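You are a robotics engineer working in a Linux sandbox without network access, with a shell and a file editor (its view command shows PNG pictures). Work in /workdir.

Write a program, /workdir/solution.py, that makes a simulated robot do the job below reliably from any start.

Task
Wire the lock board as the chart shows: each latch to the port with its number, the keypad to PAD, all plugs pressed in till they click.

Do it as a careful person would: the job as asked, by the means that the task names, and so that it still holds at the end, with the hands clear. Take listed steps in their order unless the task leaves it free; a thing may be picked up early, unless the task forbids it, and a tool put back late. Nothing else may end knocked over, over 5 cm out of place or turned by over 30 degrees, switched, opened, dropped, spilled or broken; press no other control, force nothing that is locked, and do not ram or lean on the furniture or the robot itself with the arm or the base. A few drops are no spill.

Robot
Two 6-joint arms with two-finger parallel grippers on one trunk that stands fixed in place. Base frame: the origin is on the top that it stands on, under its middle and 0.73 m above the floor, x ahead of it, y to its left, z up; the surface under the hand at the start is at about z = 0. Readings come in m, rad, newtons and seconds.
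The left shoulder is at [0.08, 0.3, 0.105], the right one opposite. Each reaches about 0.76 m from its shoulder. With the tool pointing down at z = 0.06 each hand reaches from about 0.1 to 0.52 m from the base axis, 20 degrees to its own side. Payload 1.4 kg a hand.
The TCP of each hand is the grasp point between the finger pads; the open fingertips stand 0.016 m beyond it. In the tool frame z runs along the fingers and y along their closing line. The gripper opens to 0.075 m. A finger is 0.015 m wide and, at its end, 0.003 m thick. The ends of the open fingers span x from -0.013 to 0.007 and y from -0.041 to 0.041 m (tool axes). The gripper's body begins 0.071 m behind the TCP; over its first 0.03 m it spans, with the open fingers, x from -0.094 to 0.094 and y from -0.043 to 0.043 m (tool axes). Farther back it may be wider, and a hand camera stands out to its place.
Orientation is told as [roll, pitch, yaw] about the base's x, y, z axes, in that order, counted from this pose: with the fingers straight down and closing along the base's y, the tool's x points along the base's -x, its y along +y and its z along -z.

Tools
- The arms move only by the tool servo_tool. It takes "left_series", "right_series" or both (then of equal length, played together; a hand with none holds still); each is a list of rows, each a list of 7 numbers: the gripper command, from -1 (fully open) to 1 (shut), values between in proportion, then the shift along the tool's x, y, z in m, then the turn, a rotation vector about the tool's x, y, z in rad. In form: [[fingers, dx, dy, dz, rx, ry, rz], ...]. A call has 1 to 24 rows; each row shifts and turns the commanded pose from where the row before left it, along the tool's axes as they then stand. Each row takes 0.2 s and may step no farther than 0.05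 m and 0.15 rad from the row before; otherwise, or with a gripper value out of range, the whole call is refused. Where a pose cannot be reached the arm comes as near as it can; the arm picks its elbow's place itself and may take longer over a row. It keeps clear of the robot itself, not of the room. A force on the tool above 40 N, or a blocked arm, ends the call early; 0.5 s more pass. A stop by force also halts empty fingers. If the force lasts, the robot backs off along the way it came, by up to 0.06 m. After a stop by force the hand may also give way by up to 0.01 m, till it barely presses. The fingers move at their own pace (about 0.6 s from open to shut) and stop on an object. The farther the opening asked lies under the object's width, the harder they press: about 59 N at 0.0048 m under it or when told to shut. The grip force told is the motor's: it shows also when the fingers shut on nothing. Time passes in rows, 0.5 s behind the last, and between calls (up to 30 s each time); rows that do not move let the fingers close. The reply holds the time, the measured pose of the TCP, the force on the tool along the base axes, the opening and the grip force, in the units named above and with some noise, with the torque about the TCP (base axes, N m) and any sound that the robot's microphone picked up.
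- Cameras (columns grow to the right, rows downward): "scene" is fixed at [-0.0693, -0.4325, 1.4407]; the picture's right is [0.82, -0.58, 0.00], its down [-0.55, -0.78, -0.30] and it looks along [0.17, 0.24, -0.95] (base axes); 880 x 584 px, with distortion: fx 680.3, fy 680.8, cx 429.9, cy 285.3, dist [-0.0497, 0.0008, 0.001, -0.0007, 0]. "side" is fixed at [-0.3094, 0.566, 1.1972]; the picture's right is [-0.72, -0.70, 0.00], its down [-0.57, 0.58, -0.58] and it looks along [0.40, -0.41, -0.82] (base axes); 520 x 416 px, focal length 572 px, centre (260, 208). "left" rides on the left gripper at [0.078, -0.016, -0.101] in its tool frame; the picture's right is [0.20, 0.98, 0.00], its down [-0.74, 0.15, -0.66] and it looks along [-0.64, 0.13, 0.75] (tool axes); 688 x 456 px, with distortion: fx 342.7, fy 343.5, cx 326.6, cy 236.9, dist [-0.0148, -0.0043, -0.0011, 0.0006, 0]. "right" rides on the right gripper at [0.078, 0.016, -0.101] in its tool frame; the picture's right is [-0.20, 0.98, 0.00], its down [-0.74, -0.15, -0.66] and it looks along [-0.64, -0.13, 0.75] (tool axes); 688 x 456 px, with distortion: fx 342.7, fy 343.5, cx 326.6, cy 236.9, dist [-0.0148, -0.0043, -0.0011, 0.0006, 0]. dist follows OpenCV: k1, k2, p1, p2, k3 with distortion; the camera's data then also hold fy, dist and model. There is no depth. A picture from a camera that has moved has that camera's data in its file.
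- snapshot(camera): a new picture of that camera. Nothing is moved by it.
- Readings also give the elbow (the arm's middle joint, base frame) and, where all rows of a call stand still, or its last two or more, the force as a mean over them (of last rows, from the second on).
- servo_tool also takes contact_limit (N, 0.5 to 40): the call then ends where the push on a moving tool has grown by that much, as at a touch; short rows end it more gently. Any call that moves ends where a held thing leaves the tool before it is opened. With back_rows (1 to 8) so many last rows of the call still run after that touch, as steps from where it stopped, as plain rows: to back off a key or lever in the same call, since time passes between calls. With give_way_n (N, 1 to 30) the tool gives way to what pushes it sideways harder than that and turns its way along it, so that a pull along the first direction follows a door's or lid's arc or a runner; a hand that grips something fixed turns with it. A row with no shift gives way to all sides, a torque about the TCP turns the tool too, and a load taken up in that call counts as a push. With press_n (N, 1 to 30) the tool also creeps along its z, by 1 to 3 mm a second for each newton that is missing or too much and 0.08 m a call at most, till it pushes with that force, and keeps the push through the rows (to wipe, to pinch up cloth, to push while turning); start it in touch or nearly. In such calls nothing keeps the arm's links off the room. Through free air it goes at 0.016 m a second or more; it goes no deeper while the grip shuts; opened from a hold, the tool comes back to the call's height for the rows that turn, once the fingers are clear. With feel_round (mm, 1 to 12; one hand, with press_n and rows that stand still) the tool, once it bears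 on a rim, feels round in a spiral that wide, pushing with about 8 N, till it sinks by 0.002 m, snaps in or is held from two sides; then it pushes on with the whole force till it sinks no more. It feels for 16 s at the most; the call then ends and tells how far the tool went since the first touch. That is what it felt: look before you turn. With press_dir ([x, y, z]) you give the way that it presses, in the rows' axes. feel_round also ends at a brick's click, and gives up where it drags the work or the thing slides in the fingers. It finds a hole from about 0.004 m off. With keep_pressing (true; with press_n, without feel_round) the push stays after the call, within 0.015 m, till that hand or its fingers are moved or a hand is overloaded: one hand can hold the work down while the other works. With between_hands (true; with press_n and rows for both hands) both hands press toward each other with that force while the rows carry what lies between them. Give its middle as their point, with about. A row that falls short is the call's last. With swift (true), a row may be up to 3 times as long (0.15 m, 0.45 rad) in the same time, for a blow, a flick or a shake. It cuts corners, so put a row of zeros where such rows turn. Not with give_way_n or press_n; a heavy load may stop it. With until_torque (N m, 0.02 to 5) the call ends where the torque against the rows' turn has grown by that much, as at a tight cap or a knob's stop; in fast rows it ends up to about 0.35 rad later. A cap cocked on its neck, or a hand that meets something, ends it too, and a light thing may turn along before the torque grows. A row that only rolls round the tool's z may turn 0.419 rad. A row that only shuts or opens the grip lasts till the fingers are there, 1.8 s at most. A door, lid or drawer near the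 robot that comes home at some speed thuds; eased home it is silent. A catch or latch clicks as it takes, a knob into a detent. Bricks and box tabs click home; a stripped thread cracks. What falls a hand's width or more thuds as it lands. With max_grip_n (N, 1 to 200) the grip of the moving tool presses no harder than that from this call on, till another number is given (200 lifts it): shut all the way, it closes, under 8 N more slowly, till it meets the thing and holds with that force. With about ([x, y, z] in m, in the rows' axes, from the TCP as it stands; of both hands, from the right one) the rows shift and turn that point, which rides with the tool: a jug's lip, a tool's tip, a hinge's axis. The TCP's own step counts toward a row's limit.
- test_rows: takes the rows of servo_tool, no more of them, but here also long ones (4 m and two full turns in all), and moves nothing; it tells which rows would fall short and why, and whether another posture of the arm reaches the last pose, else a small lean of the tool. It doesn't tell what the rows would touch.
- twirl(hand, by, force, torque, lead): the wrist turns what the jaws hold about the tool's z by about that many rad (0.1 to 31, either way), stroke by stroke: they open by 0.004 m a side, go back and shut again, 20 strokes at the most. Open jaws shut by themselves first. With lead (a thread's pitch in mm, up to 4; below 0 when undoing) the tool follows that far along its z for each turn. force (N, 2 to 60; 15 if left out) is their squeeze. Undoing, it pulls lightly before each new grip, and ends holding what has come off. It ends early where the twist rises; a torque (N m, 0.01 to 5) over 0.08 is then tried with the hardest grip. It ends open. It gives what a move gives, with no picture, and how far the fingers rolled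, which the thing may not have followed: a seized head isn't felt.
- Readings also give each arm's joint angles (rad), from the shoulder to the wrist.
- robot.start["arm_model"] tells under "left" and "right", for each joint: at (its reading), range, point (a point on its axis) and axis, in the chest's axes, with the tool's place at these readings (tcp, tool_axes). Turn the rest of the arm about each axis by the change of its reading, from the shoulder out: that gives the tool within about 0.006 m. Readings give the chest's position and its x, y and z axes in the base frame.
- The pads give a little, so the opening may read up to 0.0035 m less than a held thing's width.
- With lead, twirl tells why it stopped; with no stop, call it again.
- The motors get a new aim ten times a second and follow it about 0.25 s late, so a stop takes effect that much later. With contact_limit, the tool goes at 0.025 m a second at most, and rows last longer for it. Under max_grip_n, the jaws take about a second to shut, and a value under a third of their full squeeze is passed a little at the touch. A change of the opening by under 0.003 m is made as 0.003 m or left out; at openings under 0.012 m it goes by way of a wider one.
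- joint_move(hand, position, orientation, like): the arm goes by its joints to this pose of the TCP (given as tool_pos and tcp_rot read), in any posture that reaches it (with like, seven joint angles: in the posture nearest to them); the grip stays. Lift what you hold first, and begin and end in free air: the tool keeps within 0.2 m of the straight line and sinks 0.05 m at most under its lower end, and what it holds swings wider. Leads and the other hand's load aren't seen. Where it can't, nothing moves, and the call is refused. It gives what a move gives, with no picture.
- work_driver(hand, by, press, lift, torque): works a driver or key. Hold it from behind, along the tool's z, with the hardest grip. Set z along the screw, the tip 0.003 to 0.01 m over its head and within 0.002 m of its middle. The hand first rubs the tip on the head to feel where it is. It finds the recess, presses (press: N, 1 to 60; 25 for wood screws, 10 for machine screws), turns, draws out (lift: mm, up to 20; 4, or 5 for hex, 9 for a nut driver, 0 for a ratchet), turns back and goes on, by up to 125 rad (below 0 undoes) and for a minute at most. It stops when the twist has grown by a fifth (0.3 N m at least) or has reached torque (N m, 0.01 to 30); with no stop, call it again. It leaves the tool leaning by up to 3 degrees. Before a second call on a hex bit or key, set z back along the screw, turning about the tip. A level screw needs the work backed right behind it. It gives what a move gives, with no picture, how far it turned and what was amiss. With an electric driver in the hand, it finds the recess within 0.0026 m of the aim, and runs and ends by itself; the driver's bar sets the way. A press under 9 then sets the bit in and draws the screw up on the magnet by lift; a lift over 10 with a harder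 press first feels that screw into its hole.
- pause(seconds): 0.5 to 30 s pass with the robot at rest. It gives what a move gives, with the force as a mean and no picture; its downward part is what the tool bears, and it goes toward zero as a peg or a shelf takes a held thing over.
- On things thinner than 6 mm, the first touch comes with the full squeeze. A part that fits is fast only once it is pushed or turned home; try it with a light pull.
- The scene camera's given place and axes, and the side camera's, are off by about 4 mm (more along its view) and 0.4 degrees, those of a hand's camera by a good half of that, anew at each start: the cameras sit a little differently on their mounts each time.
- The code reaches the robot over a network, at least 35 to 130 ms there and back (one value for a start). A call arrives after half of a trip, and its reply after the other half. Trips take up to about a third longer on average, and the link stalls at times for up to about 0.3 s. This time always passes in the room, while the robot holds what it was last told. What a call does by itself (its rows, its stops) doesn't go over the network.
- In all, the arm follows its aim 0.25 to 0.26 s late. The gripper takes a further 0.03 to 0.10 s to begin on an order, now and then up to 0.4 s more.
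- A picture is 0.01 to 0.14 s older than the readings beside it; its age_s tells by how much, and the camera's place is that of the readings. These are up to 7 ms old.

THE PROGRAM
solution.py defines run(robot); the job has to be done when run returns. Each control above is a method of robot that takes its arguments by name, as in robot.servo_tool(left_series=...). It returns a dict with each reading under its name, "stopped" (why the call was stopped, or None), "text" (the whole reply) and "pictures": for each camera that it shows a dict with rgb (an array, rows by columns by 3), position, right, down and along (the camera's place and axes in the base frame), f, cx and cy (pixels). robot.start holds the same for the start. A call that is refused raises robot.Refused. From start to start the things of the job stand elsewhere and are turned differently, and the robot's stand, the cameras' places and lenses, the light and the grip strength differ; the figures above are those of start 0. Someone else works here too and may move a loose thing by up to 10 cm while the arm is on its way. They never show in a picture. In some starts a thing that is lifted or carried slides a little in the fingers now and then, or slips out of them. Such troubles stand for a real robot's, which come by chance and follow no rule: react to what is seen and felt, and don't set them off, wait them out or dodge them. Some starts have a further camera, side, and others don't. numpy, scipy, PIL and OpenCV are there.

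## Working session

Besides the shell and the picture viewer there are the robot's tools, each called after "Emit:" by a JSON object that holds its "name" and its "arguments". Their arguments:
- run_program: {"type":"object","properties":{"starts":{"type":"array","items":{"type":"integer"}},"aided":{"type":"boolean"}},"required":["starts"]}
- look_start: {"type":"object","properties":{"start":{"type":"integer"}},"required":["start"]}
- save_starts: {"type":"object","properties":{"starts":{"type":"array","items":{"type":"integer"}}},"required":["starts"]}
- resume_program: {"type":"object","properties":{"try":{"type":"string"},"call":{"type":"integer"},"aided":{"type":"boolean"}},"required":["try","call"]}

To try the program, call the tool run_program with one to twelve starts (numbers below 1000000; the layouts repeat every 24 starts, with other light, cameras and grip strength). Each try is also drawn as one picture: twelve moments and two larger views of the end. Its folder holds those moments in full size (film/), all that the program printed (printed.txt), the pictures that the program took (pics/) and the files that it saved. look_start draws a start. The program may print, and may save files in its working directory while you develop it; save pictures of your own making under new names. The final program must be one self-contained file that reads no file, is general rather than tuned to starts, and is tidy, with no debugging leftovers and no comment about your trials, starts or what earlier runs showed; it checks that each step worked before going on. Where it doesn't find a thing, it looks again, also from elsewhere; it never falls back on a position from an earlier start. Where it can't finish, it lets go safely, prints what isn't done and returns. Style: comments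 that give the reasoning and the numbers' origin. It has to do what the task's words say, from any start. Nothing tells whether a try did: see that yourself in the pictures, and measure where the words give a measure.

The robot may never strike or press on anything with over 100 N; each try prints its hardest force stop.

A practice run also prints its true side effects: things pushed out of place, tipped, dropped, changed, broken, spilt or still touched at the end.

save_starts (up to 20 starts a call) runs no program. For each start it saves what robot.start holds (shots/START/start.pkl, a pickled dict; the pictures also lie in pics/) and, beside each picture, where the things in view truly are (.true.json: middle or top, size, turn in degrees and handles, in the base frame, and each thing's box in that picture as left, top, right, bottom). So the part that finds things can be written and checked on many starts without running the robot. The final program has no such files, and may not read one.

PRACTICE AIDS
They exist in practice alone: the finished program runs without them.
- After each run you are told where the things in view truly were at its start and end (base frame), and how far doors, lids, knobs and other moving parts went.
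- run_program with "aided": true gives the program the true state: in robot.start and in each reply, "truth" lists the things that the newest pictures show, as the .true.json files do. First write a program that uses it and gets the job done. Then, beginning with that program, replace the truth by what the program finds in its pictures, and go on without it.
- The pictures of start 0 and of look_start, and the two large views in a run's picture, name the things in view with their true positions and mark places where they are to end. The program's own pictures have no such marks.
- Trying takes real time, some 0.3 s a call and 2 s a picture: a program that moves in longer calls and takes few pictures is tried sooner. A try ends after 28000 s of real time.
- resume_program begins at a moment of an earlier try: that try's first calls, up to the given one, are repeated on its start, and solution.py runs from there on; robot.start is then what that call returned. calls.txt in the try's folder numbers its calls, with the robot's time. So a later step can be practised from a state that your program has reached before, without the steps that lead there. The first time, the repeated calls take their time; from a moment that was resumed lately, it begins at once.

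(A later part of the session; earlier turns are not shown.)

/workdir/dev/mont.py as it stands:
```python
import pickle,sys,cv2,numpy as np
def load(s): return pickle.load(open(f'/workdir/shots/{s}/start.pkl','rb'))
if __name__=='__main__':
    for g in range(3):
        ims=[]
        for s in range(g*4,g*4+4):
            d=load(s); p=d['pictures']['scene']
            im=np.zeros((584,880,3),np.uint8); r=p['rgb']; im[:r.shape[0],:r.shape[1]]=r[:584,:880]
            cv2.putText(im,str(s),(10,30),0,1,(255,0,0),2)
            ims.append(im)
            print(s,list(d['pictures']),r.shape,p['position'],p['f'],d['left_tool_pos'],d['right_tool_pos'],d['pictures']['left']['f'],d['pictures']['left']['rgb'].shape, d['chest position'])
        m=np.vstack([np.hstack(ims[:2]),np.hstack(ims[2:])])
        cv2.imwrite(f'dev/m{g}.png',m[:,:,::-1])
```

```bash
cd /workdir; cat > dev/mont2.py <<'E'
import pickle,sys,cv2,numpy as np,json,glob
from mont import load
ims=[]
for s in range(12,24):
    d=load(s); p=d['pictures']['scene']
    im=cv2.resize(p['rgb'],(586,389),interpolation=cv2.INTER_AREA)
    cv2.putText(im,str(s),(10,30),0,1,(255,0,0),2)
    ims.append(im)
    print(s,list(d['pictures']),p['position'],p['f'],d['left_tool_pos'],d['left_tcp_rot'],d['right_tool_pos'])
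m=np.vstack([np.hstack(ims[i*3:i*3+3]) for i in range(4)])
cv2.imwrite('/workdir/dev/m3.png',m[:,:,::-1])
names=set()
for s in range(24):
    pl={}
    for f in glob.glob(f'/workdir/shots/{s}/pics/*.true.json'):
        for t in json.load(open(f))['things']:
            names.add(t['name'])
            if 'plug' in t['name']: pl[tuple(t['centre'][:2])]=t['yaw']
    print(s,sorted([(k,v) for k,v in pl.items()],key=lambda a:(a[0][1]>0.15,a[0][0])))
print(names)
E
cd dev; python3 mont2.py
```

```text
12 ['scene', 'right', 'left', 'side'] [0.3799 1.1275 1.0636] 756.7 [0.16, 0.5367, 0.1217] [-0.004, 0.005, 0.009] [0.399, -0.2952, 0.1213]
13 ['scene', 'right', 'left', 'side'] [ 0.0439 -0.4103  0.9391] 515.0 [0.1892, 0.6309, 0.1119] [0.016, 0.002, 0.009] [0.3987, -0.2942, 0.1207]
14 ['scene', 'right', 'left', 'side'] [-0.1067 -0.5355  0.78  ] 553.4 [0.1882, 0.6288, 0.1106] [0.007, 0.007, 0.005] [0.3981, -0.2948, 0.1212]
15 ['scene', 'right', 'left', 'side'] [-0.4198  0.9503  1.062 ] 756.7 [0.3977, 0.2954, 0.1257] [-0.009, 0.01, 0.004] [0.3986, -0.2949, 0.1207]
16 ['scene', 'right', 'left', 'side'] [-0.2763  0.5851  1.2105] 756.7 [0.3995, 0.2946, 0.1171] [-0.012, 0.0, 0.0] [0.3992, -0.2951, 0.1201]
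17 ['scene', 'right', 'left', 'side'] [0.6457 0.7182 0.9054] 555.4 [0.1897, 0.6279, 0.1122] [0.002, -0.002, 0.009] [0.398, -0.2947, 0.1208]
18 ['scene', 'right', 'left', 'side'] [-0.2676 -0.7629  1.1329] 722.1 [0.3938, 0.2946, 0.1163] [-0.011, 0.026, 0.002] [0.3992, -0.2946, 0.1209]
19 ['scene', 'right', 'left', 'side'] [-0.0316  0.098   1.4923] 756.7 [0.3979, 0.2952, 0.1094] [-0.009, 0.007, 0.005] [0.3987, -0.2945, 0.1246]
20 ['scene', 'right', 'left', 'side'] [ 0.2871 -0.6229  1.4285] 648.6 [0.3979, 0.295, 0.1159] [-0.01, 0.009, 0.005] [0.3992, -0.2944, 0.1204]
21 ['scene', 'right', 'left', 'side'] [0.6047 0.9684 0.7292] 568.7 [0.1626, 0.5418, 0.1211] [0.009, -0.003, 0.005] [0.3969, -0.2947, 0.1224]
22 ['scene', 'right', 'left', 'side'] [-0.0567 -0.4745  0.8717] 577.9 [0.1596, 0.5396, 0.1231] [0.0, 0.009, 0.002] [0.3949, -0.2949, 0.128]
23 ['scene', 'right', 'left', 'side'] [-0.6308  0.8836  1.5417] 756.7 [0.399, 0.295, 0.1257] [-0.01, 0.003, 0.002] [0.3989, -0.2945, 0.1209]
0 [((0.209, -0.394), -154.0), ((0.254, -0.377), -152.0), ((0.297, -0.337), -172.0), ((0.343, -0.338), 178.0), ((0.132, 0.189), -13.0), ((0.179, 0.179), -13.0), ((0.286, 0.274), -17.0), ((0.332, 0.26), -17.0), ((0.461, 0.281), -27.0), ((0.504, 0.259), -27.0)]
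1 [((0.129, 0.002), 157.0), ((0.173, -0.017), 157.0), ((0.29, -0.023), -175.0), ((0.338, -0.019), -175.0), ((0.174, 0.545), 26.0), ((0.217, 0.567), 26.0), ((0.276, 0.578), 5.0), ((0.324, 0.582), 5.0), ((0.461, 0.522), -5.0), ((0.509, 0.518), -5.0)]
2 [((0.098, 0.074), 173.0), ((0.146, 0.068), 173.0), ((0.277, -0.079), -174.0), ((0.331, -0.068), -177.0), ((0.518, -0.045), 180.0), ((0.144, 0.471), -28.0), ((0.306, 0.555), 16.0), ((0.352, 0.568), 16.0), ((0.438, 0.555), -14.0), ((0.485, 0.544), -14.0)]
3 [((0.122, 0.011), 177.0), ((0.17, 0.009), 177.0), ((0.305, -0.049), 153.0), ((0.348, -0.071), 153.0), ((0.128, 0.448), 11.0), ((0.175, 0.457), 11.0), ((0.284, 0.566), 28.0), ((0.326, 0.589), 28.0), ((0.439, 0.584), -16.0), ((0.485, 0.57), -16.0)]
4 [((0.193, -0.043), -160.0), ((0.238, -0.027), -161.0), ((0.286, -0.075), 163.0), ((0.34, -0.088), 164.0), ((0.116, 0.505), -9.0), ((0.163, 0.498), -9.0), ((0.311, 0.597), -34.0), ((0.351, 0.571), -33.0), ((0.445, 0.546), 18.0), ((0.491, 0.562), 19.0)]
5 [((0.213, -0.052), 170.0), ((0.261, -0.062), 170.0), ((0.306, -0.059), 171.0), ((0.353, -0.067), 171.0), ((0.151, 0.506), 18.0), ((0.196, 0.521), 18.0), ((0.317, 0.578), 36.0), ((0.356, 0.606), 36.0), ((0.499, 0.557), -27.0), ((0.541, 0.535), -27.0)]
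6 [((0.12, -0.018), -164.0), ((0.166, -0.007), -166.0), ((0.313, -0.041), -170.0), ((0.36, -0.033), -170.0), ((0.126, 0.435), -11.0), ((0.173, 0.426), -11.0), ((0.287, 0.543), 8.0), ((0.334, 0.55), 8.0), ((0.39, 0.547), 7.0), ((0.438, 0.554), 7.0)]
7 [((0.172, -0.063), -177.0), ((0.22, -0.06), -177.0), ((0.289, -0.065), -166.0), ((0.336, -0.053), -166.0), ((0.11, 0.502), -35.0), ((0.15, 0.474), -35.0), ((0.299, 0.57), 11.0), ((0.346, 0.58), 11.0), ((0.398, 0.572), 18.0), ((0.444, 0.586), 18.0)]
8 [((0.168, -0.036), -160.0), ((0.214, -0.02), -160.0), ((0.3, -0.045), -167.0), ((0.347, -0.034), -167.0), ((0.166, 0.564), -9.0), ((0.213, 0.556), -9.0), ((0.293, 0.558), 11.0), ((0.34, 0.567), 11.0), ((0.382, 0.552), -21.0), ((0.427, 0.535), -21.0)]
9 [((0.126, 0.056), 175.0), ((0.174, 0.052), 175.0), ((0.315, -0.069), -173.0), ((0.363, -0.063), -173.0), ((0.094, 0.438), -9.0), ((0.142, 0.43), -9.0), ((0.295, 0.585), 1.0), ((0.343, 0.586), 1.0), ((0.473, 0.56), -11.0), ((0.52, 0.551), -11.0)]
10 [((0.217, -0.35), 176.0), ((0.264, -0.354), 178.0), ((0.31, -0.323), 169.0), ((0.358, -0.332), 169.0), ((0.215, 0.272), 7.0), ((0.263, 0.278), 7.0), ((0.309, 0.279), -4.0), ((0.357, 0.276), -4.0), ((0.458, 0.228), -8.0), ((0.505, 0.221), -8.0)]
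11 [((0.155, -0.387), -168.0), ((0.202, -0.378), -169.0), ((0.243, -0.365), 174.0), ((0.291, -0.371), 174.0), ((0.195, 0.189), 12.0), ((0.242, 0.199), 12.0), ((0.283, 0.221), -17.0), ((0.329, 0.208), -17.0), ((0.422, 0.212), -31.0), ((0.463, 0.187), -31.0)]
12 [((0.157, -0.117), -176.0), ((0.205, -0.114), -176.0), ((0.264, -0.089), 180.0), ((0.312, -0.089), 180.0), ((0.498, -0.091), 153.0), ((0.067, 0.48), -22.0), ((0.231, 0.476), -1.0), ((0.279, 0.475), -1.0), ((0.316, 0.48), -9.0), ((0.364, 0.472), -9.0)]
13 [((0.168, -0.028), -175.0), ((0.216, -0.022), -175.0), ((0.313, -0.075), -155.0), ((0.357, -0.055), -155.0), ((0.102, 0.452), -29.0), ((0.144, 0.428), -29.0), ((0.307, 0.592), -8.0), ((0.355, 0.585), -8.0), ((0.522, 0.534), -32.0), ((0.563, 0.509), -32.0)]
14 [((0.119, -0.015), -155.0), ((0.163, 0.005), -155.0), ((0.273, -0.017), 175.0), ((0.321, -0.021), 175.0), ((0.104, 0.439), -10.0), ((0.151, 0.431), -10.0), ((0.294, 0.57), -17.0), ((0.339, 0.558), -16.0), ((0.389, 0.555), -14.0), ((0.43, 0.544), -6.0)]
15 [((0.193, -0.061), 166.0), ((0.24, -0.073), 166.0), ((0.281, -0.05), 167.0), ((0.328, -0.061), 167.0), ((0.187, 0.534), 14.0), ((0.234, 0.546), 14.0), ((0.279, 0.559), 10.0), ((0.326, 0.567), 10.0), ((0.446, 0.578), -28.0), ((0.488, 0.555), -28.0)]
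16 [((0.183, -0.283), 162.0), ((0.229, -0.298), 162.0), ((0.28, -0.311), 160.0), ((0.326, -0.326), 164.0), ((0.17, 0.291), 7.0), ((0.217, 0.297), 7.0), ((0.294, 0.274), 0.0), ((0.342, 0.274), 0.0), ((0.408, 0.296), -17.0), ((0.454, 0.282), -17.0)]
17 [((0.198, -0.039), -176.0), ((0.246, -0.036), -176.0), ((0.289, -0.044), -171.0), ((0.336, -0.036), -171.0), ((0.124, 0.472), 21.0), ((0.169, 0.49), 21.0), ((0.283, 0.557), 19.0), ((0.328, 0.572), 19.0), ((0.402, 0.55), 6.0), ((0.45, 0.555), 6.0)]
18 [((0.192, -0.26), -164.0), ((0.238, -0.247), -165.0), ((0.306, -0.228), 180.0), ((0.354, -0.228), 180.0), ((0.157, 0.328), -5.0), ((0.205, 0.324), -5.0), ((0.302, 0.332), -7.0), ((0.35, 0.326), -7.0), ((0.412, 0.375), 16.0), ((0.458, 0.388), 16.0)]
19 [((0.268, -0.017), -175.0), ((0.281, -0.103), -169.0), ((0.316, -0.013), -175.0), ((0.328, -0.092), -168.0), ((0.095, 0.486), -11.0), ((0.142, 0.477), -11.0), ((0.283, 0.555), -10.0), ((0.331, 0.539), -16.0), ((0.383, 0.555), 35.0), ((0.422, 0.584), 34.0)]
20 [((0.206, -0.331), 180.0), ((0.253, -0.331), -180.0), ((0.288, -0.319), 170.0), ((0.336, -0.327), 170.0), ((0.149, 0.23), 12.0), ((0.196, 0.24), 12.0), ((0.289, 0.256), 22.0), ((0.333, 0.275), 22.0), ((0.432, 0.284), -14.0), ((0.479, 0.273), -14.0)]
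21 [((0.198, -0.073), 169.0), ((0.245, -0.082), 169.0), ((0.291, -0.064), 176.0), ((0.338, -0.067), 176.0), ((0.126, 0.478), -21.0), ((0.171, 0.461), -21.0), ((0.314, 0.595), -18.0), ((0.359, 0.58), -18.0), ((0.401, 0.57), -1.0), ((0.449, 0.57), -1.0)]
22 [((0.109, 0.039), 171.0), ((0.157, 0.031), 171.0), ((0.272, -0.018), 151.0), ((0.314, -0.041), 152.0), ((0.195, 0.567), 19.0), ((0.24, 0.583), 19.0), ((0.284, 0.529), 2.0), ((0.332, 0.531), 2.0), ((0.394, 0.58), -20.0), ((0.439, 0.564), -20.0)]
23 [((0.084, 0.019), -156.0), ((0.127, 0.039), -156.0), ((0.279, -0.049), 179.0), ((0.327, -0.05), 179.0), ((0.117, 0.459), 20.0), ((0.162, 0.475), 20.0), ((0.252, 0.533), 4.0), ((0.3, 0.536), 4.0), ((0.447, 0.557), 14.0), ((0.493, 0.569), 14.0)]
{'red lead', 'red plug'}
```

View /workdir/dev/m3.png

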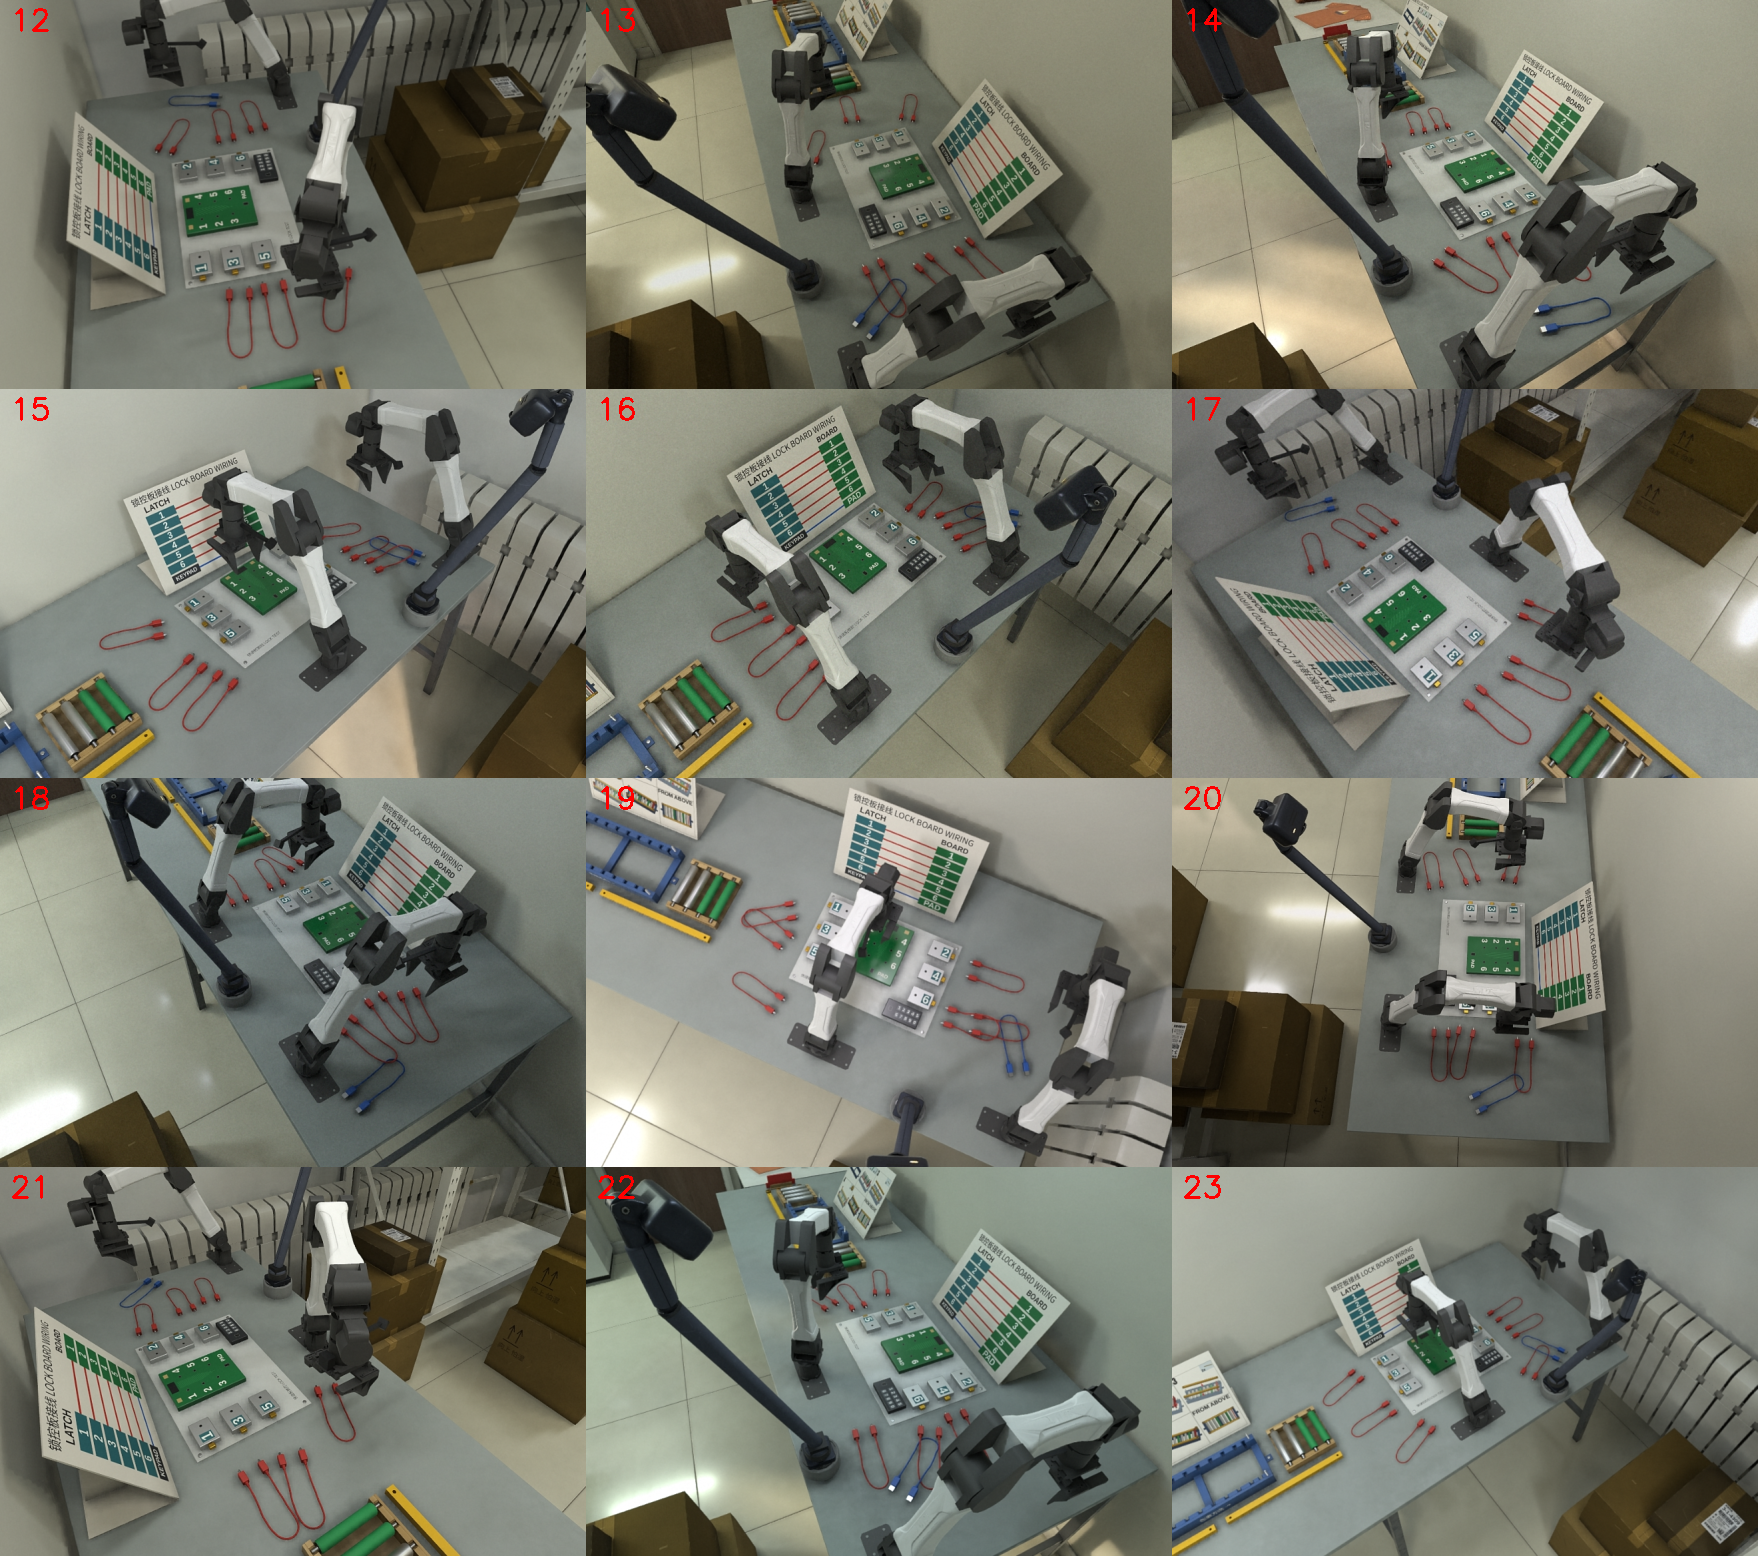

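```bash
cd /workdir; cat > dev/kin.py <<'E'
import numpy as np
from scipy.spatial.transform import Rotation as Rot
R0=np.diag([-1.,1.,-1.])
def rpy2R(r): return Rot.from_euler('xyz',r).as_matrix()@R0
def R2rpy(R): return Rot.from_matrix(R@R0).as_euler('xyz')
def rv(v): return Rot.from_rotvec(v).as_matrix()
E
cat > solution.py <<'E'
import time, numpy as np, os, sys
from scipy.spatial.transform import Rotation as Rot
def run(robot):
    print(os.getcwd(), os.listdir('.'), sys.version, os.cpu_count())
    print([m for m in dir(robot) if not m.startswith('_')])
    def T(name,**k):
        t=time.time()
        try:
            r=getattr(robot,name)(**k)
        except robot.Refused as e:
            print('REFUSED',name,k,e); return None
        print('##',name,k,'real %.2f'%(time.time()-t),list(r.get('pictures',{})),[x for x in r if x not in('text','pictures')])
        print(r['text'])
        return r
    T('servo_tool',left_series=[[-1,0,0,-0.02,0,0,0]]*3)
    T('snapshot',camera='left')
    T('joint_move',hand='left',position=[0.40,0.27,0.10],orientation=[0,0,0])
    T('snapshot',camera='left')
    T('joint_move',hand='left',position=[0.36,0.27,0.12],orientation=[0,0.6,0])
    T('snapshot',camera='left')
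    T('test_rows',left_series=[[-1,0,0,-0.4,0,0,0]])
    T('pause',seconds=0.5)
    T('snapshot',camera='scene')
E
```

```text
(no output)
```

Emit:
{"name": "run_program", "arguments": {"starts": [2], "aided": true}}

```text
start 2: the program ran to its end; ended at 4 s after 9 calls; force stops 0; side effects: none; picture: runs/004_start2/film.png
truly, at the start (base frame, m): red lead middle [0.166, 0.566, 0.003]; red plug middle [0.144, 0.471, 0.007], turned -28.0 degrees; red lead middle [0.111, -0.022, 0.003]; red plug middle [0.146, 0.068, 0.007], turned 173.0 degrees; red plug middle [0.098, 0.074, 0.007], turned 173.0 degrees; red lead middle [0.303, 0.652, 0.003]; red plug middle [0.306, 0.555, 0.007], turned 16.0 degrees; red plug middle [0.352, 0.568, 0.007], turned 16.0 degrees; red lead middle [0.314, -0.167, 0.004]; red plug middle [0.331, -0.068, 0.007], turned -177.0 degrees; red plug middle [0.277, -0.079, 0.007], turned -174.0 degrees; red lead middle [0.483, 0.641, 0.003]; red plug middle [0.438, 0.555, 0.007], turned -14.0 degrees; red plug middle [0.485, 0.544, 0.007], turned -14.0 degrees; red lead middle [0.493, -0.138, 0.003]; red plug middle [0.518, -0.045, 0.007], turned 180.0 degrees
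truly, at the end (base frame, m): red lead middle [0.166, 0.566, 0.003]; red plug middle [0.101, 0.494, 0.007], turned -28.0 degrees; red plug middle [0.144, 0.471, 0.007], turned -28.0 degrees; red lead middle [0.111, -0.022, 0.003]; red plug middle [0.146, 0.068, 0.007], turned 173.0 degrees; red plug middle [0.098, 0.074, 0.007], turned 173.0 degrees; red lead middle [0.303, 0.652, 0.003]; red plug middle [0.306, 0.555, 0.007], turned 16.0 degrees; red plug middle [0.352, 0.568, 0.007], turned 16.0 degrees; red lead middle [0.314, -0.167, 0.004]; red plug middle [0.331, -0.068, 0.007], turned -177.0 degrees; red plug middle [0.277, -0.079, 0.007], turned -174.0 degrees; red lead middle [0.483, 0.641, 0.003]; red plug middle [0.438, 0.555, 0.007], turned -14.0 degrees; red plug middle [0.485, 0.544, 0.007], turned -14.0 degrees; red lead middle [0.493, -0.138, 0.003]
que: [-0.06, -0.07, -0.05]
left_grip_width: 0.075
left_grasp_force: 0.0
left_joint angles: [0.077, 0.435, 0.0, 1.374, 1.316, 1.562, 0.07]
left_elbow: [0.1909, 0.29, 0.344]
right_tool_pos: [0.3988, -0.294, 0.1211]
right_tcp_rot: [0.014, 0.017, 0.0]
right_ft_force: [0.3, 1.1, -0.1]
right_wrist_torque: [0.0, -0.01, 0.01]
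right_grip_width: 0.075
right_grasp_force: 0.0
right_joint angles: [0.01, 0.452, 0.0, 1.286, 1.419, 1.557, 0.01]
right_elbow: [0.1951, -0.299, 0.3431]
chest position: [-0.0001, -0.0001, 0.1051]
chest axes: [[1.0, -0.0001, 0.0], [0.0001, 1.0, 0.0], [0.0, 0.0, 1.0]]
## snapshot {'camera': 'left'} real 1.25 ['left'] ['stopped', 'taken', 'truth']
taken
REFUSED joint_move {'hand': 'left', 'position': [0.36, 0.27, 0.12], 'orientation': [0, 0.6, 0]} it found no way there; nothing moved
## snapshot {'camera': 'left'} real 1.12 ['left'] ['stopped', 'taken', 'truth']
taken
## test_rows {'left_series': [[-1, 0, 0, -0.4, 0, 0, 0]]} real 0.30 [] ['stopped', 'left hand would fall short', 'truth']
left hand would fall short: row 1 (row 1: joint 4 at its end (1 is at the shoulder); short by 0.349 m and 0.0 rad; no clear posture reaches the last pose from here)
## pause {'seconds': 0.5} real 1.34 [] ['stopped', 'time_s', 'left_tool_pos', 'left_tcp_rot', 'left_ft_force', 'left_mean force', 'left_wrist_torque', 'left_grip_width', 'left_grasp_force', 'left_joint angles', 'left_elbow', 'right_tool_pos', 'right_tcp_rot', 'right_ft_force', 'right_mean force', 'right_wrist_torque', 'right_grip_width', 'right_grasp_force', 'right_joint angles', 'right_elbow', 'chest position', 'chest axes', 'truth']
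time_s: 4.0
left_tool_pos: [0.4023, 0.2684, 0.1039]
left_tcp_rot: [-0.01, -0.017, -0.009]
left_ft_force: [-0.5, 0.2, 0.3]
left_mean force: [-0.7, 0.12, 0.36]
left_wrist_torque: [-0.05, -0.02, -0.02]
left_grip_width: 0.075
left_grasp_force: 0.2
left_joint angles: [0.079, 0.435, 0.0, 1.375, 1.314, 1.562, 0.07]
left_elbow: [0.1908, 0.2901, 0.345]
right_tool_pos: [0.3989, -0.2938, 0.1211]
right_tcp_rot: [0.014, 0.017, 0.0]
right_ft_force: [-0.2, -0.7, 0.4]
right_mean force: [-0.19, -0.2, -0.19]
right_wrist_torque: [-0.03, -0.03, -0.01]
right_grip_width: 0.075
right_grasp_force: 0.1
right_joint angles: [0.01, 0.452, 0.0, 1.286, 1.419, 1.557, 0.01]
right_elbow: [0.1951, -0.299, 0.3431]
chest position: [-0.0001, -0.0001, 0.1051]
chest axes: [[1.0, 0.0, 0.0], [0.0, 1.0, 0.0], [0.0, 0.0, 1.0]]
## snapshot {'camera': 'scene'} real 1.77 ['scene'] ['stopped', 'taken', 'truth']
taken
```

```bash
cd /workdir; ls -R runs/004_start2; head -c 2500 runs/004_start2/printed.txt; grep '##' runs/004_start2/printed.txt | cut -c1-150; cat runs/004_start2/calls.txt
```

```text
runs/004_start2:
calls.txt
film
film.png
pics
printed.txt
solution.py

runs/004_start2/film:
00_0s.png
01_0s.png
02_0s.png
03_4s.png
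04_4s.png
05_4s.png
06_4s.png
07_4s.png
08_4s.png
09_4s.png
10_4s.png
11_4s.png

runs/004_start2/pics:
000_left.json
000_left.png
000_right.json
000_right.png
000_scene.json
000_scene.png
000_side.json
000_side.png
002_left.json
002_left.png
004_left.json
004_left.png
006_left.json
006_left.png
009_scene.json
009_scene.png
/workdir/runs/004_start2 ['.link', 'solution.py', 'printed.txt', 'pics'] 3.13.15 (main, Aug  5 2026, 12:25:43) [GCC 15.3.0] 2
['Refused', 'start']
## servo_tool {'left_series': [[-1, 0, 0, -0.02, 0, 0, 0], [-1, 0, 0, -0.02, 0, 0, 0], [-1, 0, 0, -0.02, 0, 0, 0]]} real 1.74 [] ['stopped', 'time_s', 'left_tool_pos', 'left_tcp_rot', 'left_ft_force', 'left_wrist_torque', 'left_grip_width', 'left_grasp_force', 'left_joint angles', 'left_elbow', 'left hand out of reach, approached as far as the arm can', 'right_tool_pos', 'right_tcp_rot', 'right_ft_force', 'right_wrist_torque', 'right_grip_width', 'right_grasp_force', 'right_joint angles', 'right_elbow', "left joints allow a turn about the tool's z of", 'chest position', 'chest axes', 'truth']
time_s: 1.2
left_tool_pos: [0.1897, 0.6301, 0.1638]
left_tcp_rot: [0.03, -0.002, 0.005]
left_ft_force: [-0.3, -0.5, 0.0]
left_wrist_torque: [0.04, -0.02, -0.07]
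left_grip_width: 0.075
left_grasp_force: 0.0
left_joint angles: [-1.082, 0.391, 0.0, 1.201, 1.524, 1.583, -1.075]
left_elbow: [0.1169, 0.406, 0.349]
left hand out of reach, approached as far as the arm can: row 3 (row 3: joint 4 at its end (1 is at the shoulder); short by 0.01 m and 0.0 rad)
right_tool_pos: [0.3989, -0.2938, 0.1211]
right_tcp_rot: [0.014, 0.017, 0.0]
right_ft_force: [0.6, 0.3, 0.5]
right_wrist_torque: [-0.01, -0.01, -0.01]
right_grip_width: 0.075
right_grasp_force: 0.1
right_joint angles: [0.01, 0.452, 0.0, 1.286, 1.419, 1.557, 0.01]
right_elbow: [0.1951, -0.299, 0.3431]
left joints allow a turn about the tool's z of: [0.873, -0.175]
chest position: [-0.0001, -0.0001, 0.1051]
chest axes: [[1.0, 0.0, 0.0], [0.0, 1.0, 0.0], [0.0, 0.0, 1.0]]
## snapshot {'camera': 'left'} real 1.48 ['left'] ['stopped', 'taken', 'truth']
taken
## joint_move {'hand': 'left', 'position': [0.4, 0.27, 0.1], 'orientation': [0, 0, 0]} real 2.30 [] ['stopped', 'time_s', 'left_tool_pos', 'left_tcp_rot', 'left_ft_force', 'left_wrist_torque', 'left_grip_width', 'left_grasp_force', 'left_joint angles', 'left_elbow', 'right_tool_pos', 'right_tcp_rot', 'right_ft_force', 'right_wrist_torque', 'right_grip_width', 'right_grasp_force', 'right_joint angles', 'right_elbow', 'chest position', 'chest axes', 'truth']
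time_s: 2.7
left_tool_pos: [0.4023, 0.2686, 0.1039]
left_tcp_rot: [-0.009, -0.017, -0.007]
left_ft_force: [-3.0, 0.0, -1.4]
left_wrist_torque: [-0.06, -0.07, -0.05]
left_grip_width: 0.075
left_grasp_force: 0.0
left_joint angles: [0.077, 0.435, 0.0, 1.374, 1.316, 1.562, 0.07]
lef## servo_tool {'left_series': [[-1, 0, 0, -0.02, 0, 0, 0], [-1, 0, 0, -0.02, 0, 0, 0], [-1, 0, 0, -0.02, 0, 0, 0]]} real 1.74 [] ['stopped', 'time_s',
## snapshot {'camera': 'left'} real 1.48 ['left'] ['stopped', 'taken', 'truth']
## joint_move {'hand': 'left', 'position': [0.4, 0.27, 0.1], 'orientation': [0, 0, 0]} real 2.30 [] ['stopped', 'time_s', 'left_tool_pos', 'left_tcp_r
## snapshot {'camera': 'left'} real 1.25 ['left'] ['stopped', 'taken', 'truth']
## snapshot {'camera': 'left'} real 1.12 ['left'] ['stopped', 'taken', 'truth']
## test_rows {'left_series': [[-1, 0, 0, -0.4, 0, 0, 0]]} real 0.30 [] ['stopped', 'left hand would fall short', 'truth']
## pause {'seconds': 0.5} real 1.34 [] ['stopped', 'time_s', 'left_tool_pos', 'left_tcp_rot', 'left_ft_force', 'left_mean force', 'left_wrist_torque',
## snapshot {'camera': 'scene'} real 1.77 ['scene'] ['stopped', 'taken', 'truth']
1 1.2 s servo_tool
2 1.2 s snapshot
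3 2.7 s joint_move
4 2.8 s snapshot
5 2.9 s snapshot
6 2.9 s test_rows
7 4.0 s pause
8 4.0 s snapshot
```

View /workdir/runs/004_start2/pics/004_left.png

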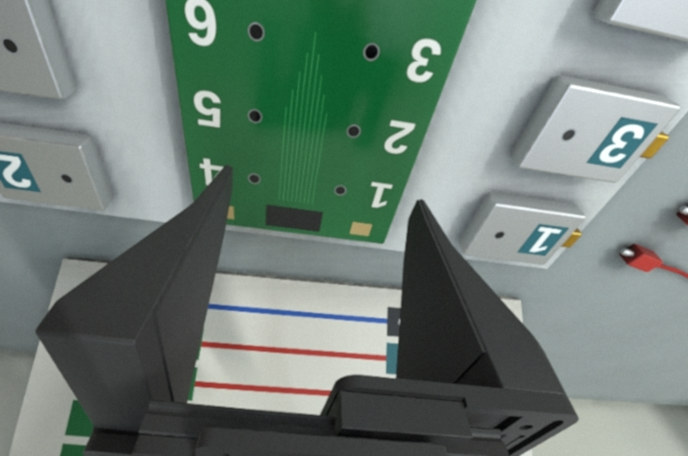

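```bash
cd /workdir/dev; python3 -c "
from mont import load
import cv2,numpy as np
def crop(s,cam,x,y,w,h,k):
    im=load(s)['pictures'][cam]['rgb'][y:y+h,x:x+w]
    im=(255*(im/255.)**0.6).astype(np.uint8)
    return cv2.resize(im,(600,600),interpolation=cv2.INTER_CUBIC)
a=[crop(2,'scene',460,200,220,220,3),crop(2,'scene',90,0,170,170,3),crop(7,'scene',340,350,220,220,3),crop(11,'scene',340,300,240,240,3),crop(9,'scene',240,340,200,200,3),crop(10,'scene',130,170,200,200,3)]
cv2.imwrite('t.png',np.vstack([np.hstack(a[:3]),np.hstack(a[3:])])[:,:,::-1])
"
```

```text
(no output)
```

View /workdir/dev/t.png

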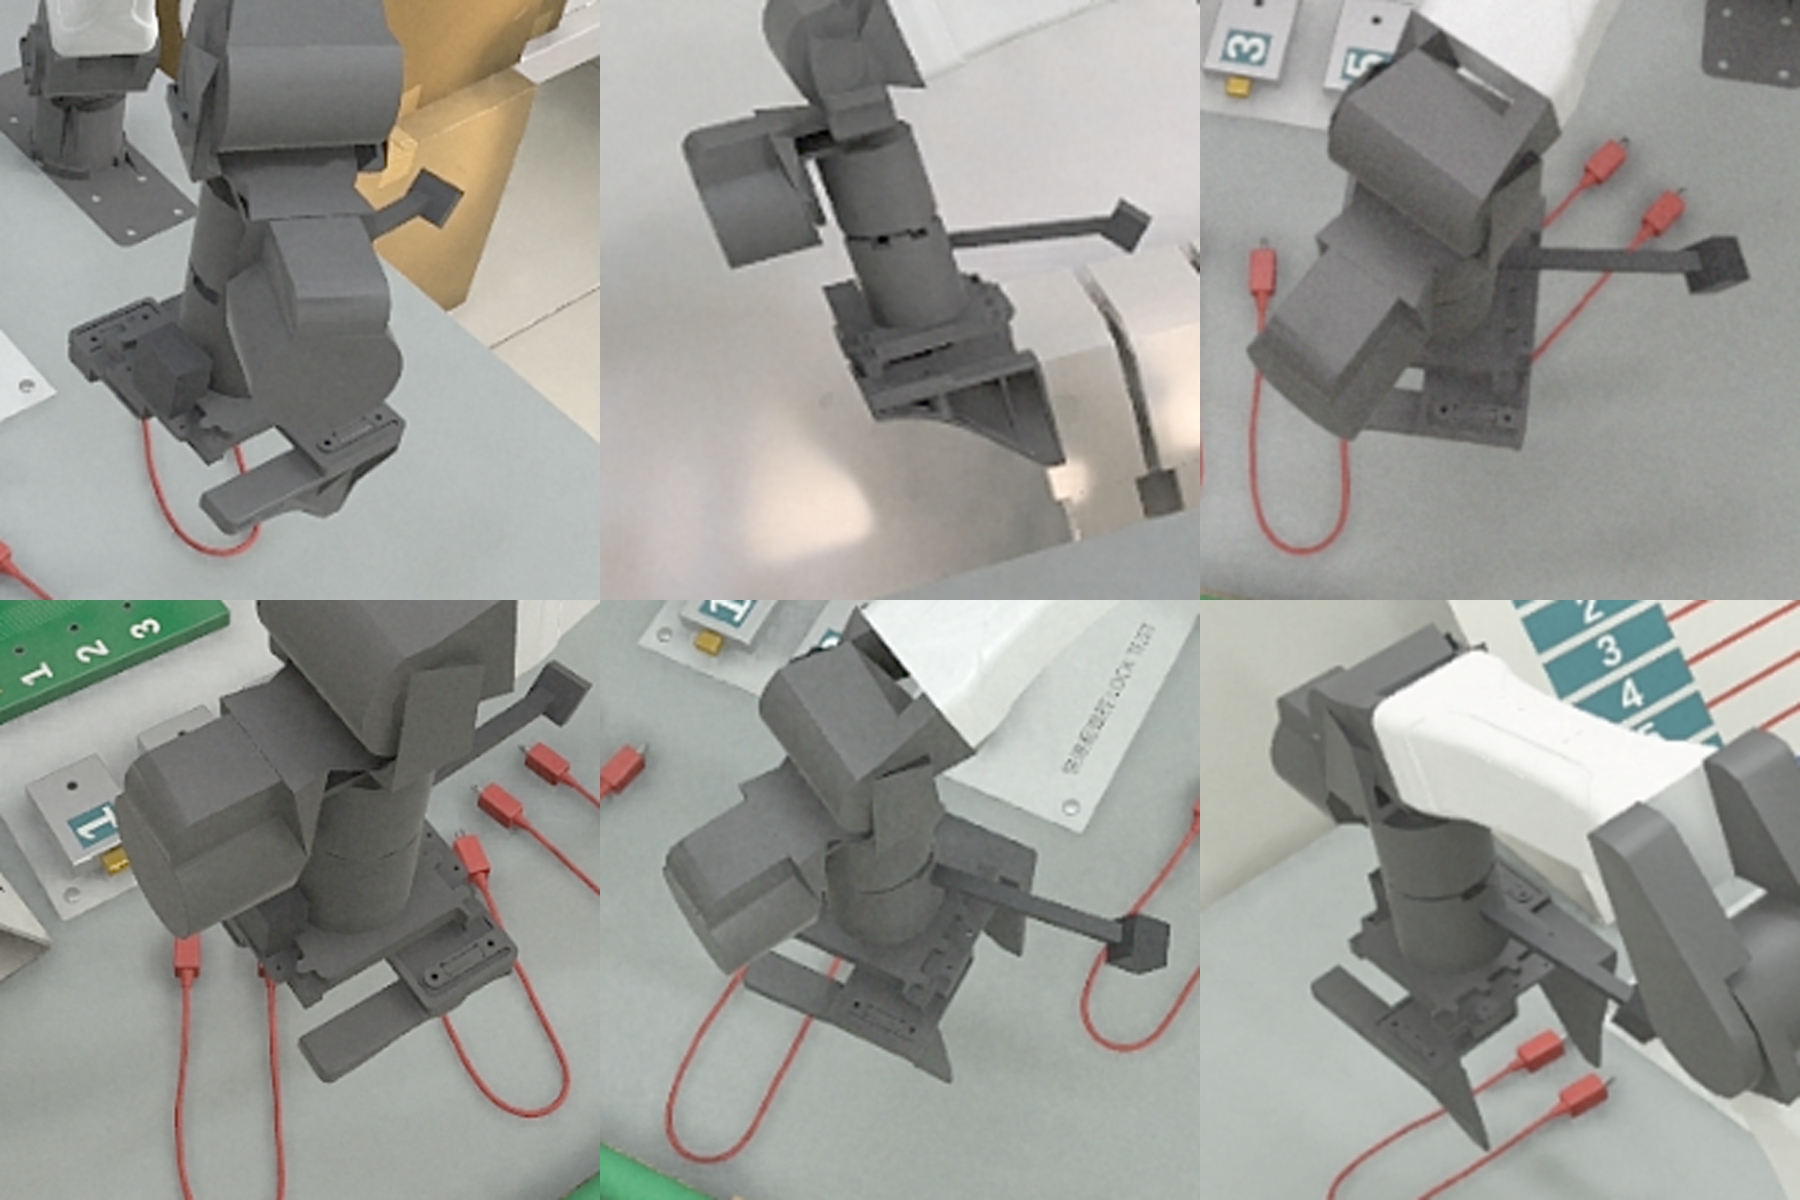

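```bash
cd /workdir/dev; cat > kin.py <<'E'
import numpy as np
from scipy.spatial.transform import Rotation as Rot
R0=np.diag([-1.,1.,-1.])
def rpy2R(r): return Rot.from_euler('xyz',r).as_matrix()@R0
def R2rpy(R): return Rot.from_matrix(R@R0).as_euler('xyz')
def rv(v): return Rot.from_rotvec(v).as_matrix()
def fk_model(m,q):
    R=np.eye(3); t=np.zeros(3); pts=[];axs=[]
    for i in range(7):
        p=np.array(m['point'][i]); a=np.array(m['axis'][i])
        pts.append(R@p+t+[0,0,.105]); axs.append(R@a)
        if i==2: continue
        Ri=rv(a/np.linalg.norm(a)*(q[i]-m['at'][i]))
        t=t+R@(p-Ri@p); R=R@Ri
    return R@m['tcp']+t+[0,0,.105], R@np.array(m['tool_axes']).T, np.array(pts),np.array(axs)
E
python3 -c "
from kin import *; from mont import load
np.set_printoptions(precision=4,suppress=True)
for s in (0,2,4):
  for h in ('left','right'):
    m=load(s)['arm_model'][h]
    p,R,pts,axs=fk_model(m,[0,0,0,np.pi/2,np.pi/2,np.pi/2,0])
    print(s,h,p,R.ravel()); 
    if s==0: print(np.hstack([pts,axs]))
for s in range(0,24,3):
  d=load(s)
  for h in ('left','right'):
    m=d['arm_model'][h]; p,R,_,_=fk_model(m,m['at']); c=d['pictures'][h]
    print(s,h,R.T@(c['position']-p),R.T@c['right'],R.T@c['along'],c['cx'],c['cy'],c['dist'][:2])
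"
```

```text
0 left [0.281  0.3    0.1887] [-1.      0.0001  0.0001  0.0001  1.     -0.0001 -0.0001 -0.0001 -1.    ]
[[ 0.06    0.3     0.0641  0.      0.     -1.    ]
 [ 0.08    0.3     0.105   0.      1.      0.    ]
 [ 0.08    0.3     0.105   0.      0.      0.    ]
 [ 0.08    0.2999  0.369   0.      1.     -0.    ]
 [ 0.325   0.3     0.4291  0.      1.      0.    ]
 [ 0.3645  0.3     0.3551  1.     -0.      0.0001]
 [ 0.325   0.3     0.3197 -0.0001  0.0001  1.    ]]
0 right [ 0.281  -0.2999  0.1887] [-1.     -0.     -0.     -0.      1.      0.0001  0.      0.     -1.    ]
[[ 0.06   -0.3     0.0641  0.      0.      1.    ]
 [ 0.08   -0.3     0.105  -0.      1.      0.    ]
 [ 0.08   -0.3     0.105   0.      0.      0.    ]
 [ 0.08   -0.2999  0.369  -0.      1.     -0.    ]
 [ 0.325  -0.2999  0.429  -0.      1.      0.    ]
 [ 0.3646 -0.3     0.355  -1.     -0.0001  0.    ]
 [ 0.325  -0.3     0.3198 -0.      0.0001 -1.    ]]
2 left [0.281  0.3001 0.1887] [-1.      0.      0.0001 -0.      1.     -0.     -0.0001 -0.     -1.    ]
2 right [ 0.2809 -0.3     0.1888] [-1.      0.0001  0.0001  0.      1.      0.     -0.0001  0.     -1.    ]
4 left [0.2809 0.3    0.1887] [-1.     -0.0001 -0.     -0.0001  1.     -0.0001  0.0001 -0.0001 -1.    ]
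4 right [ 0.281  -0.3     0.1887] [-1.     -0.0001 -0.     -0.0001  1.     -0.0001  0.     -0.0001 -1.    ]
0 left [ 0.0786 -0.0166 -0.1016] [0.2024 0.9793 0.0009] [-0.6439  0.1325  0.7537] 326.6 236.9 [-0.0148 -0.0043]
0 right [ 0.0781  0.0167 -0.1007] [-0.203   0.9793  0.0006] [-0.6436 -0.1338  0.7536] 326.6 236.9 [-0.0148 -0.0043]
3 left [ 0.0787 -0.016  -0.1018] [0.2039 0.9789 0.0003] [-0.6429  0.1336  0.7542] 326.6 236.9 [-0.0148 -0.0043]
3 right [ 0.0777  0.017  -0.1008] [-0.2019  0.9794  0.    ] [-0.6432 -0.1326  0.7542] 326.6 236.9 [-0.0148 -0.0043]
6 left [ 0.0776 -0.0163 -0.1018] [ 0.2024  0.9793 -0.0015] [-0.6429  0.1339  0.7541] 326.6 236.9 [-0.0148 -0.0043]
6 right [ 0.0788  0.0158 -0.1008] [-0.2036  0.979  -0.0008] [-0.6427 -0.1331  0.7545] 326.6 236.9 [-0.0148 -0.0043]
9 left [ 0.0786 -0.0157 -0.1021] [0.2042 0.9789 0.0013] [-0.6432  0.1334  0.754 ] 326.6 236.9 [-0.0148 -0.0043]
9 right [ 0.077   0.0162 -0.1007] [-0.2016  0.9794  0.001 ] [-0.6436 -0.1332  0.7536] 326.6 236.9 [-0.0148 -0.0043]
12 left [ 0.0778 -0.0163 -0.1015] [ 0.2024  0.9794 -0.0007] [-0.6429  0.1333  0.7543] 326.6 236.9 [-0.0148 -0.0043]
12 right [ 0.0786  0.0157 -0.1005] [-0.2035  0.9791 -0.0008] [-0.6425 -0.1329  0.7546] 326.6 236.9 [-0.0148 -0.0043]
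15 left [ 0.0782 -0.0158 -0.1021] [ 0.2029  0.9792 -0.0015] [-0.6435  0.1345  0.7536] 326.6 236.9 [-0.0148 -0.0043]
15 right [ 0.0773  0.0159 -0.1008] [-0.2029  0.9791 -0.0018] [-0.6433 -0.1318  0.7542] 326.6 236.9 [-0.0148 -0.0043]
18 left [ 0.0781 -0.0167 -0.1016] [ 0.2038  0.979  -0.0016] [-0.6416  0.1349  0.7551] 326.6 236.9 [-0.0148 -0.0043]
18 right [ 0.0791  0.0162 -0.1008] [-0.202   0.9794 -0.0012] [-0.6421 -0.1314  0.7553] 326.6 236.9 [-0.0148 -0.0043]
21 left [ 0.0786 -0.0158 -0.1019] [ 0.2013  0.9796 -0.0021] [-0.6423  0.1335  0.7548] 326.6 236.9 [-0.0148 -0.0043]
21 right [ 0.0775  0.0168 -0.1007] [-0.2048  0.9788 -0.0017] [-0.6418 -0.1331  0.7553] 326.6 236.9 [-0.0148 -0.0043]
```

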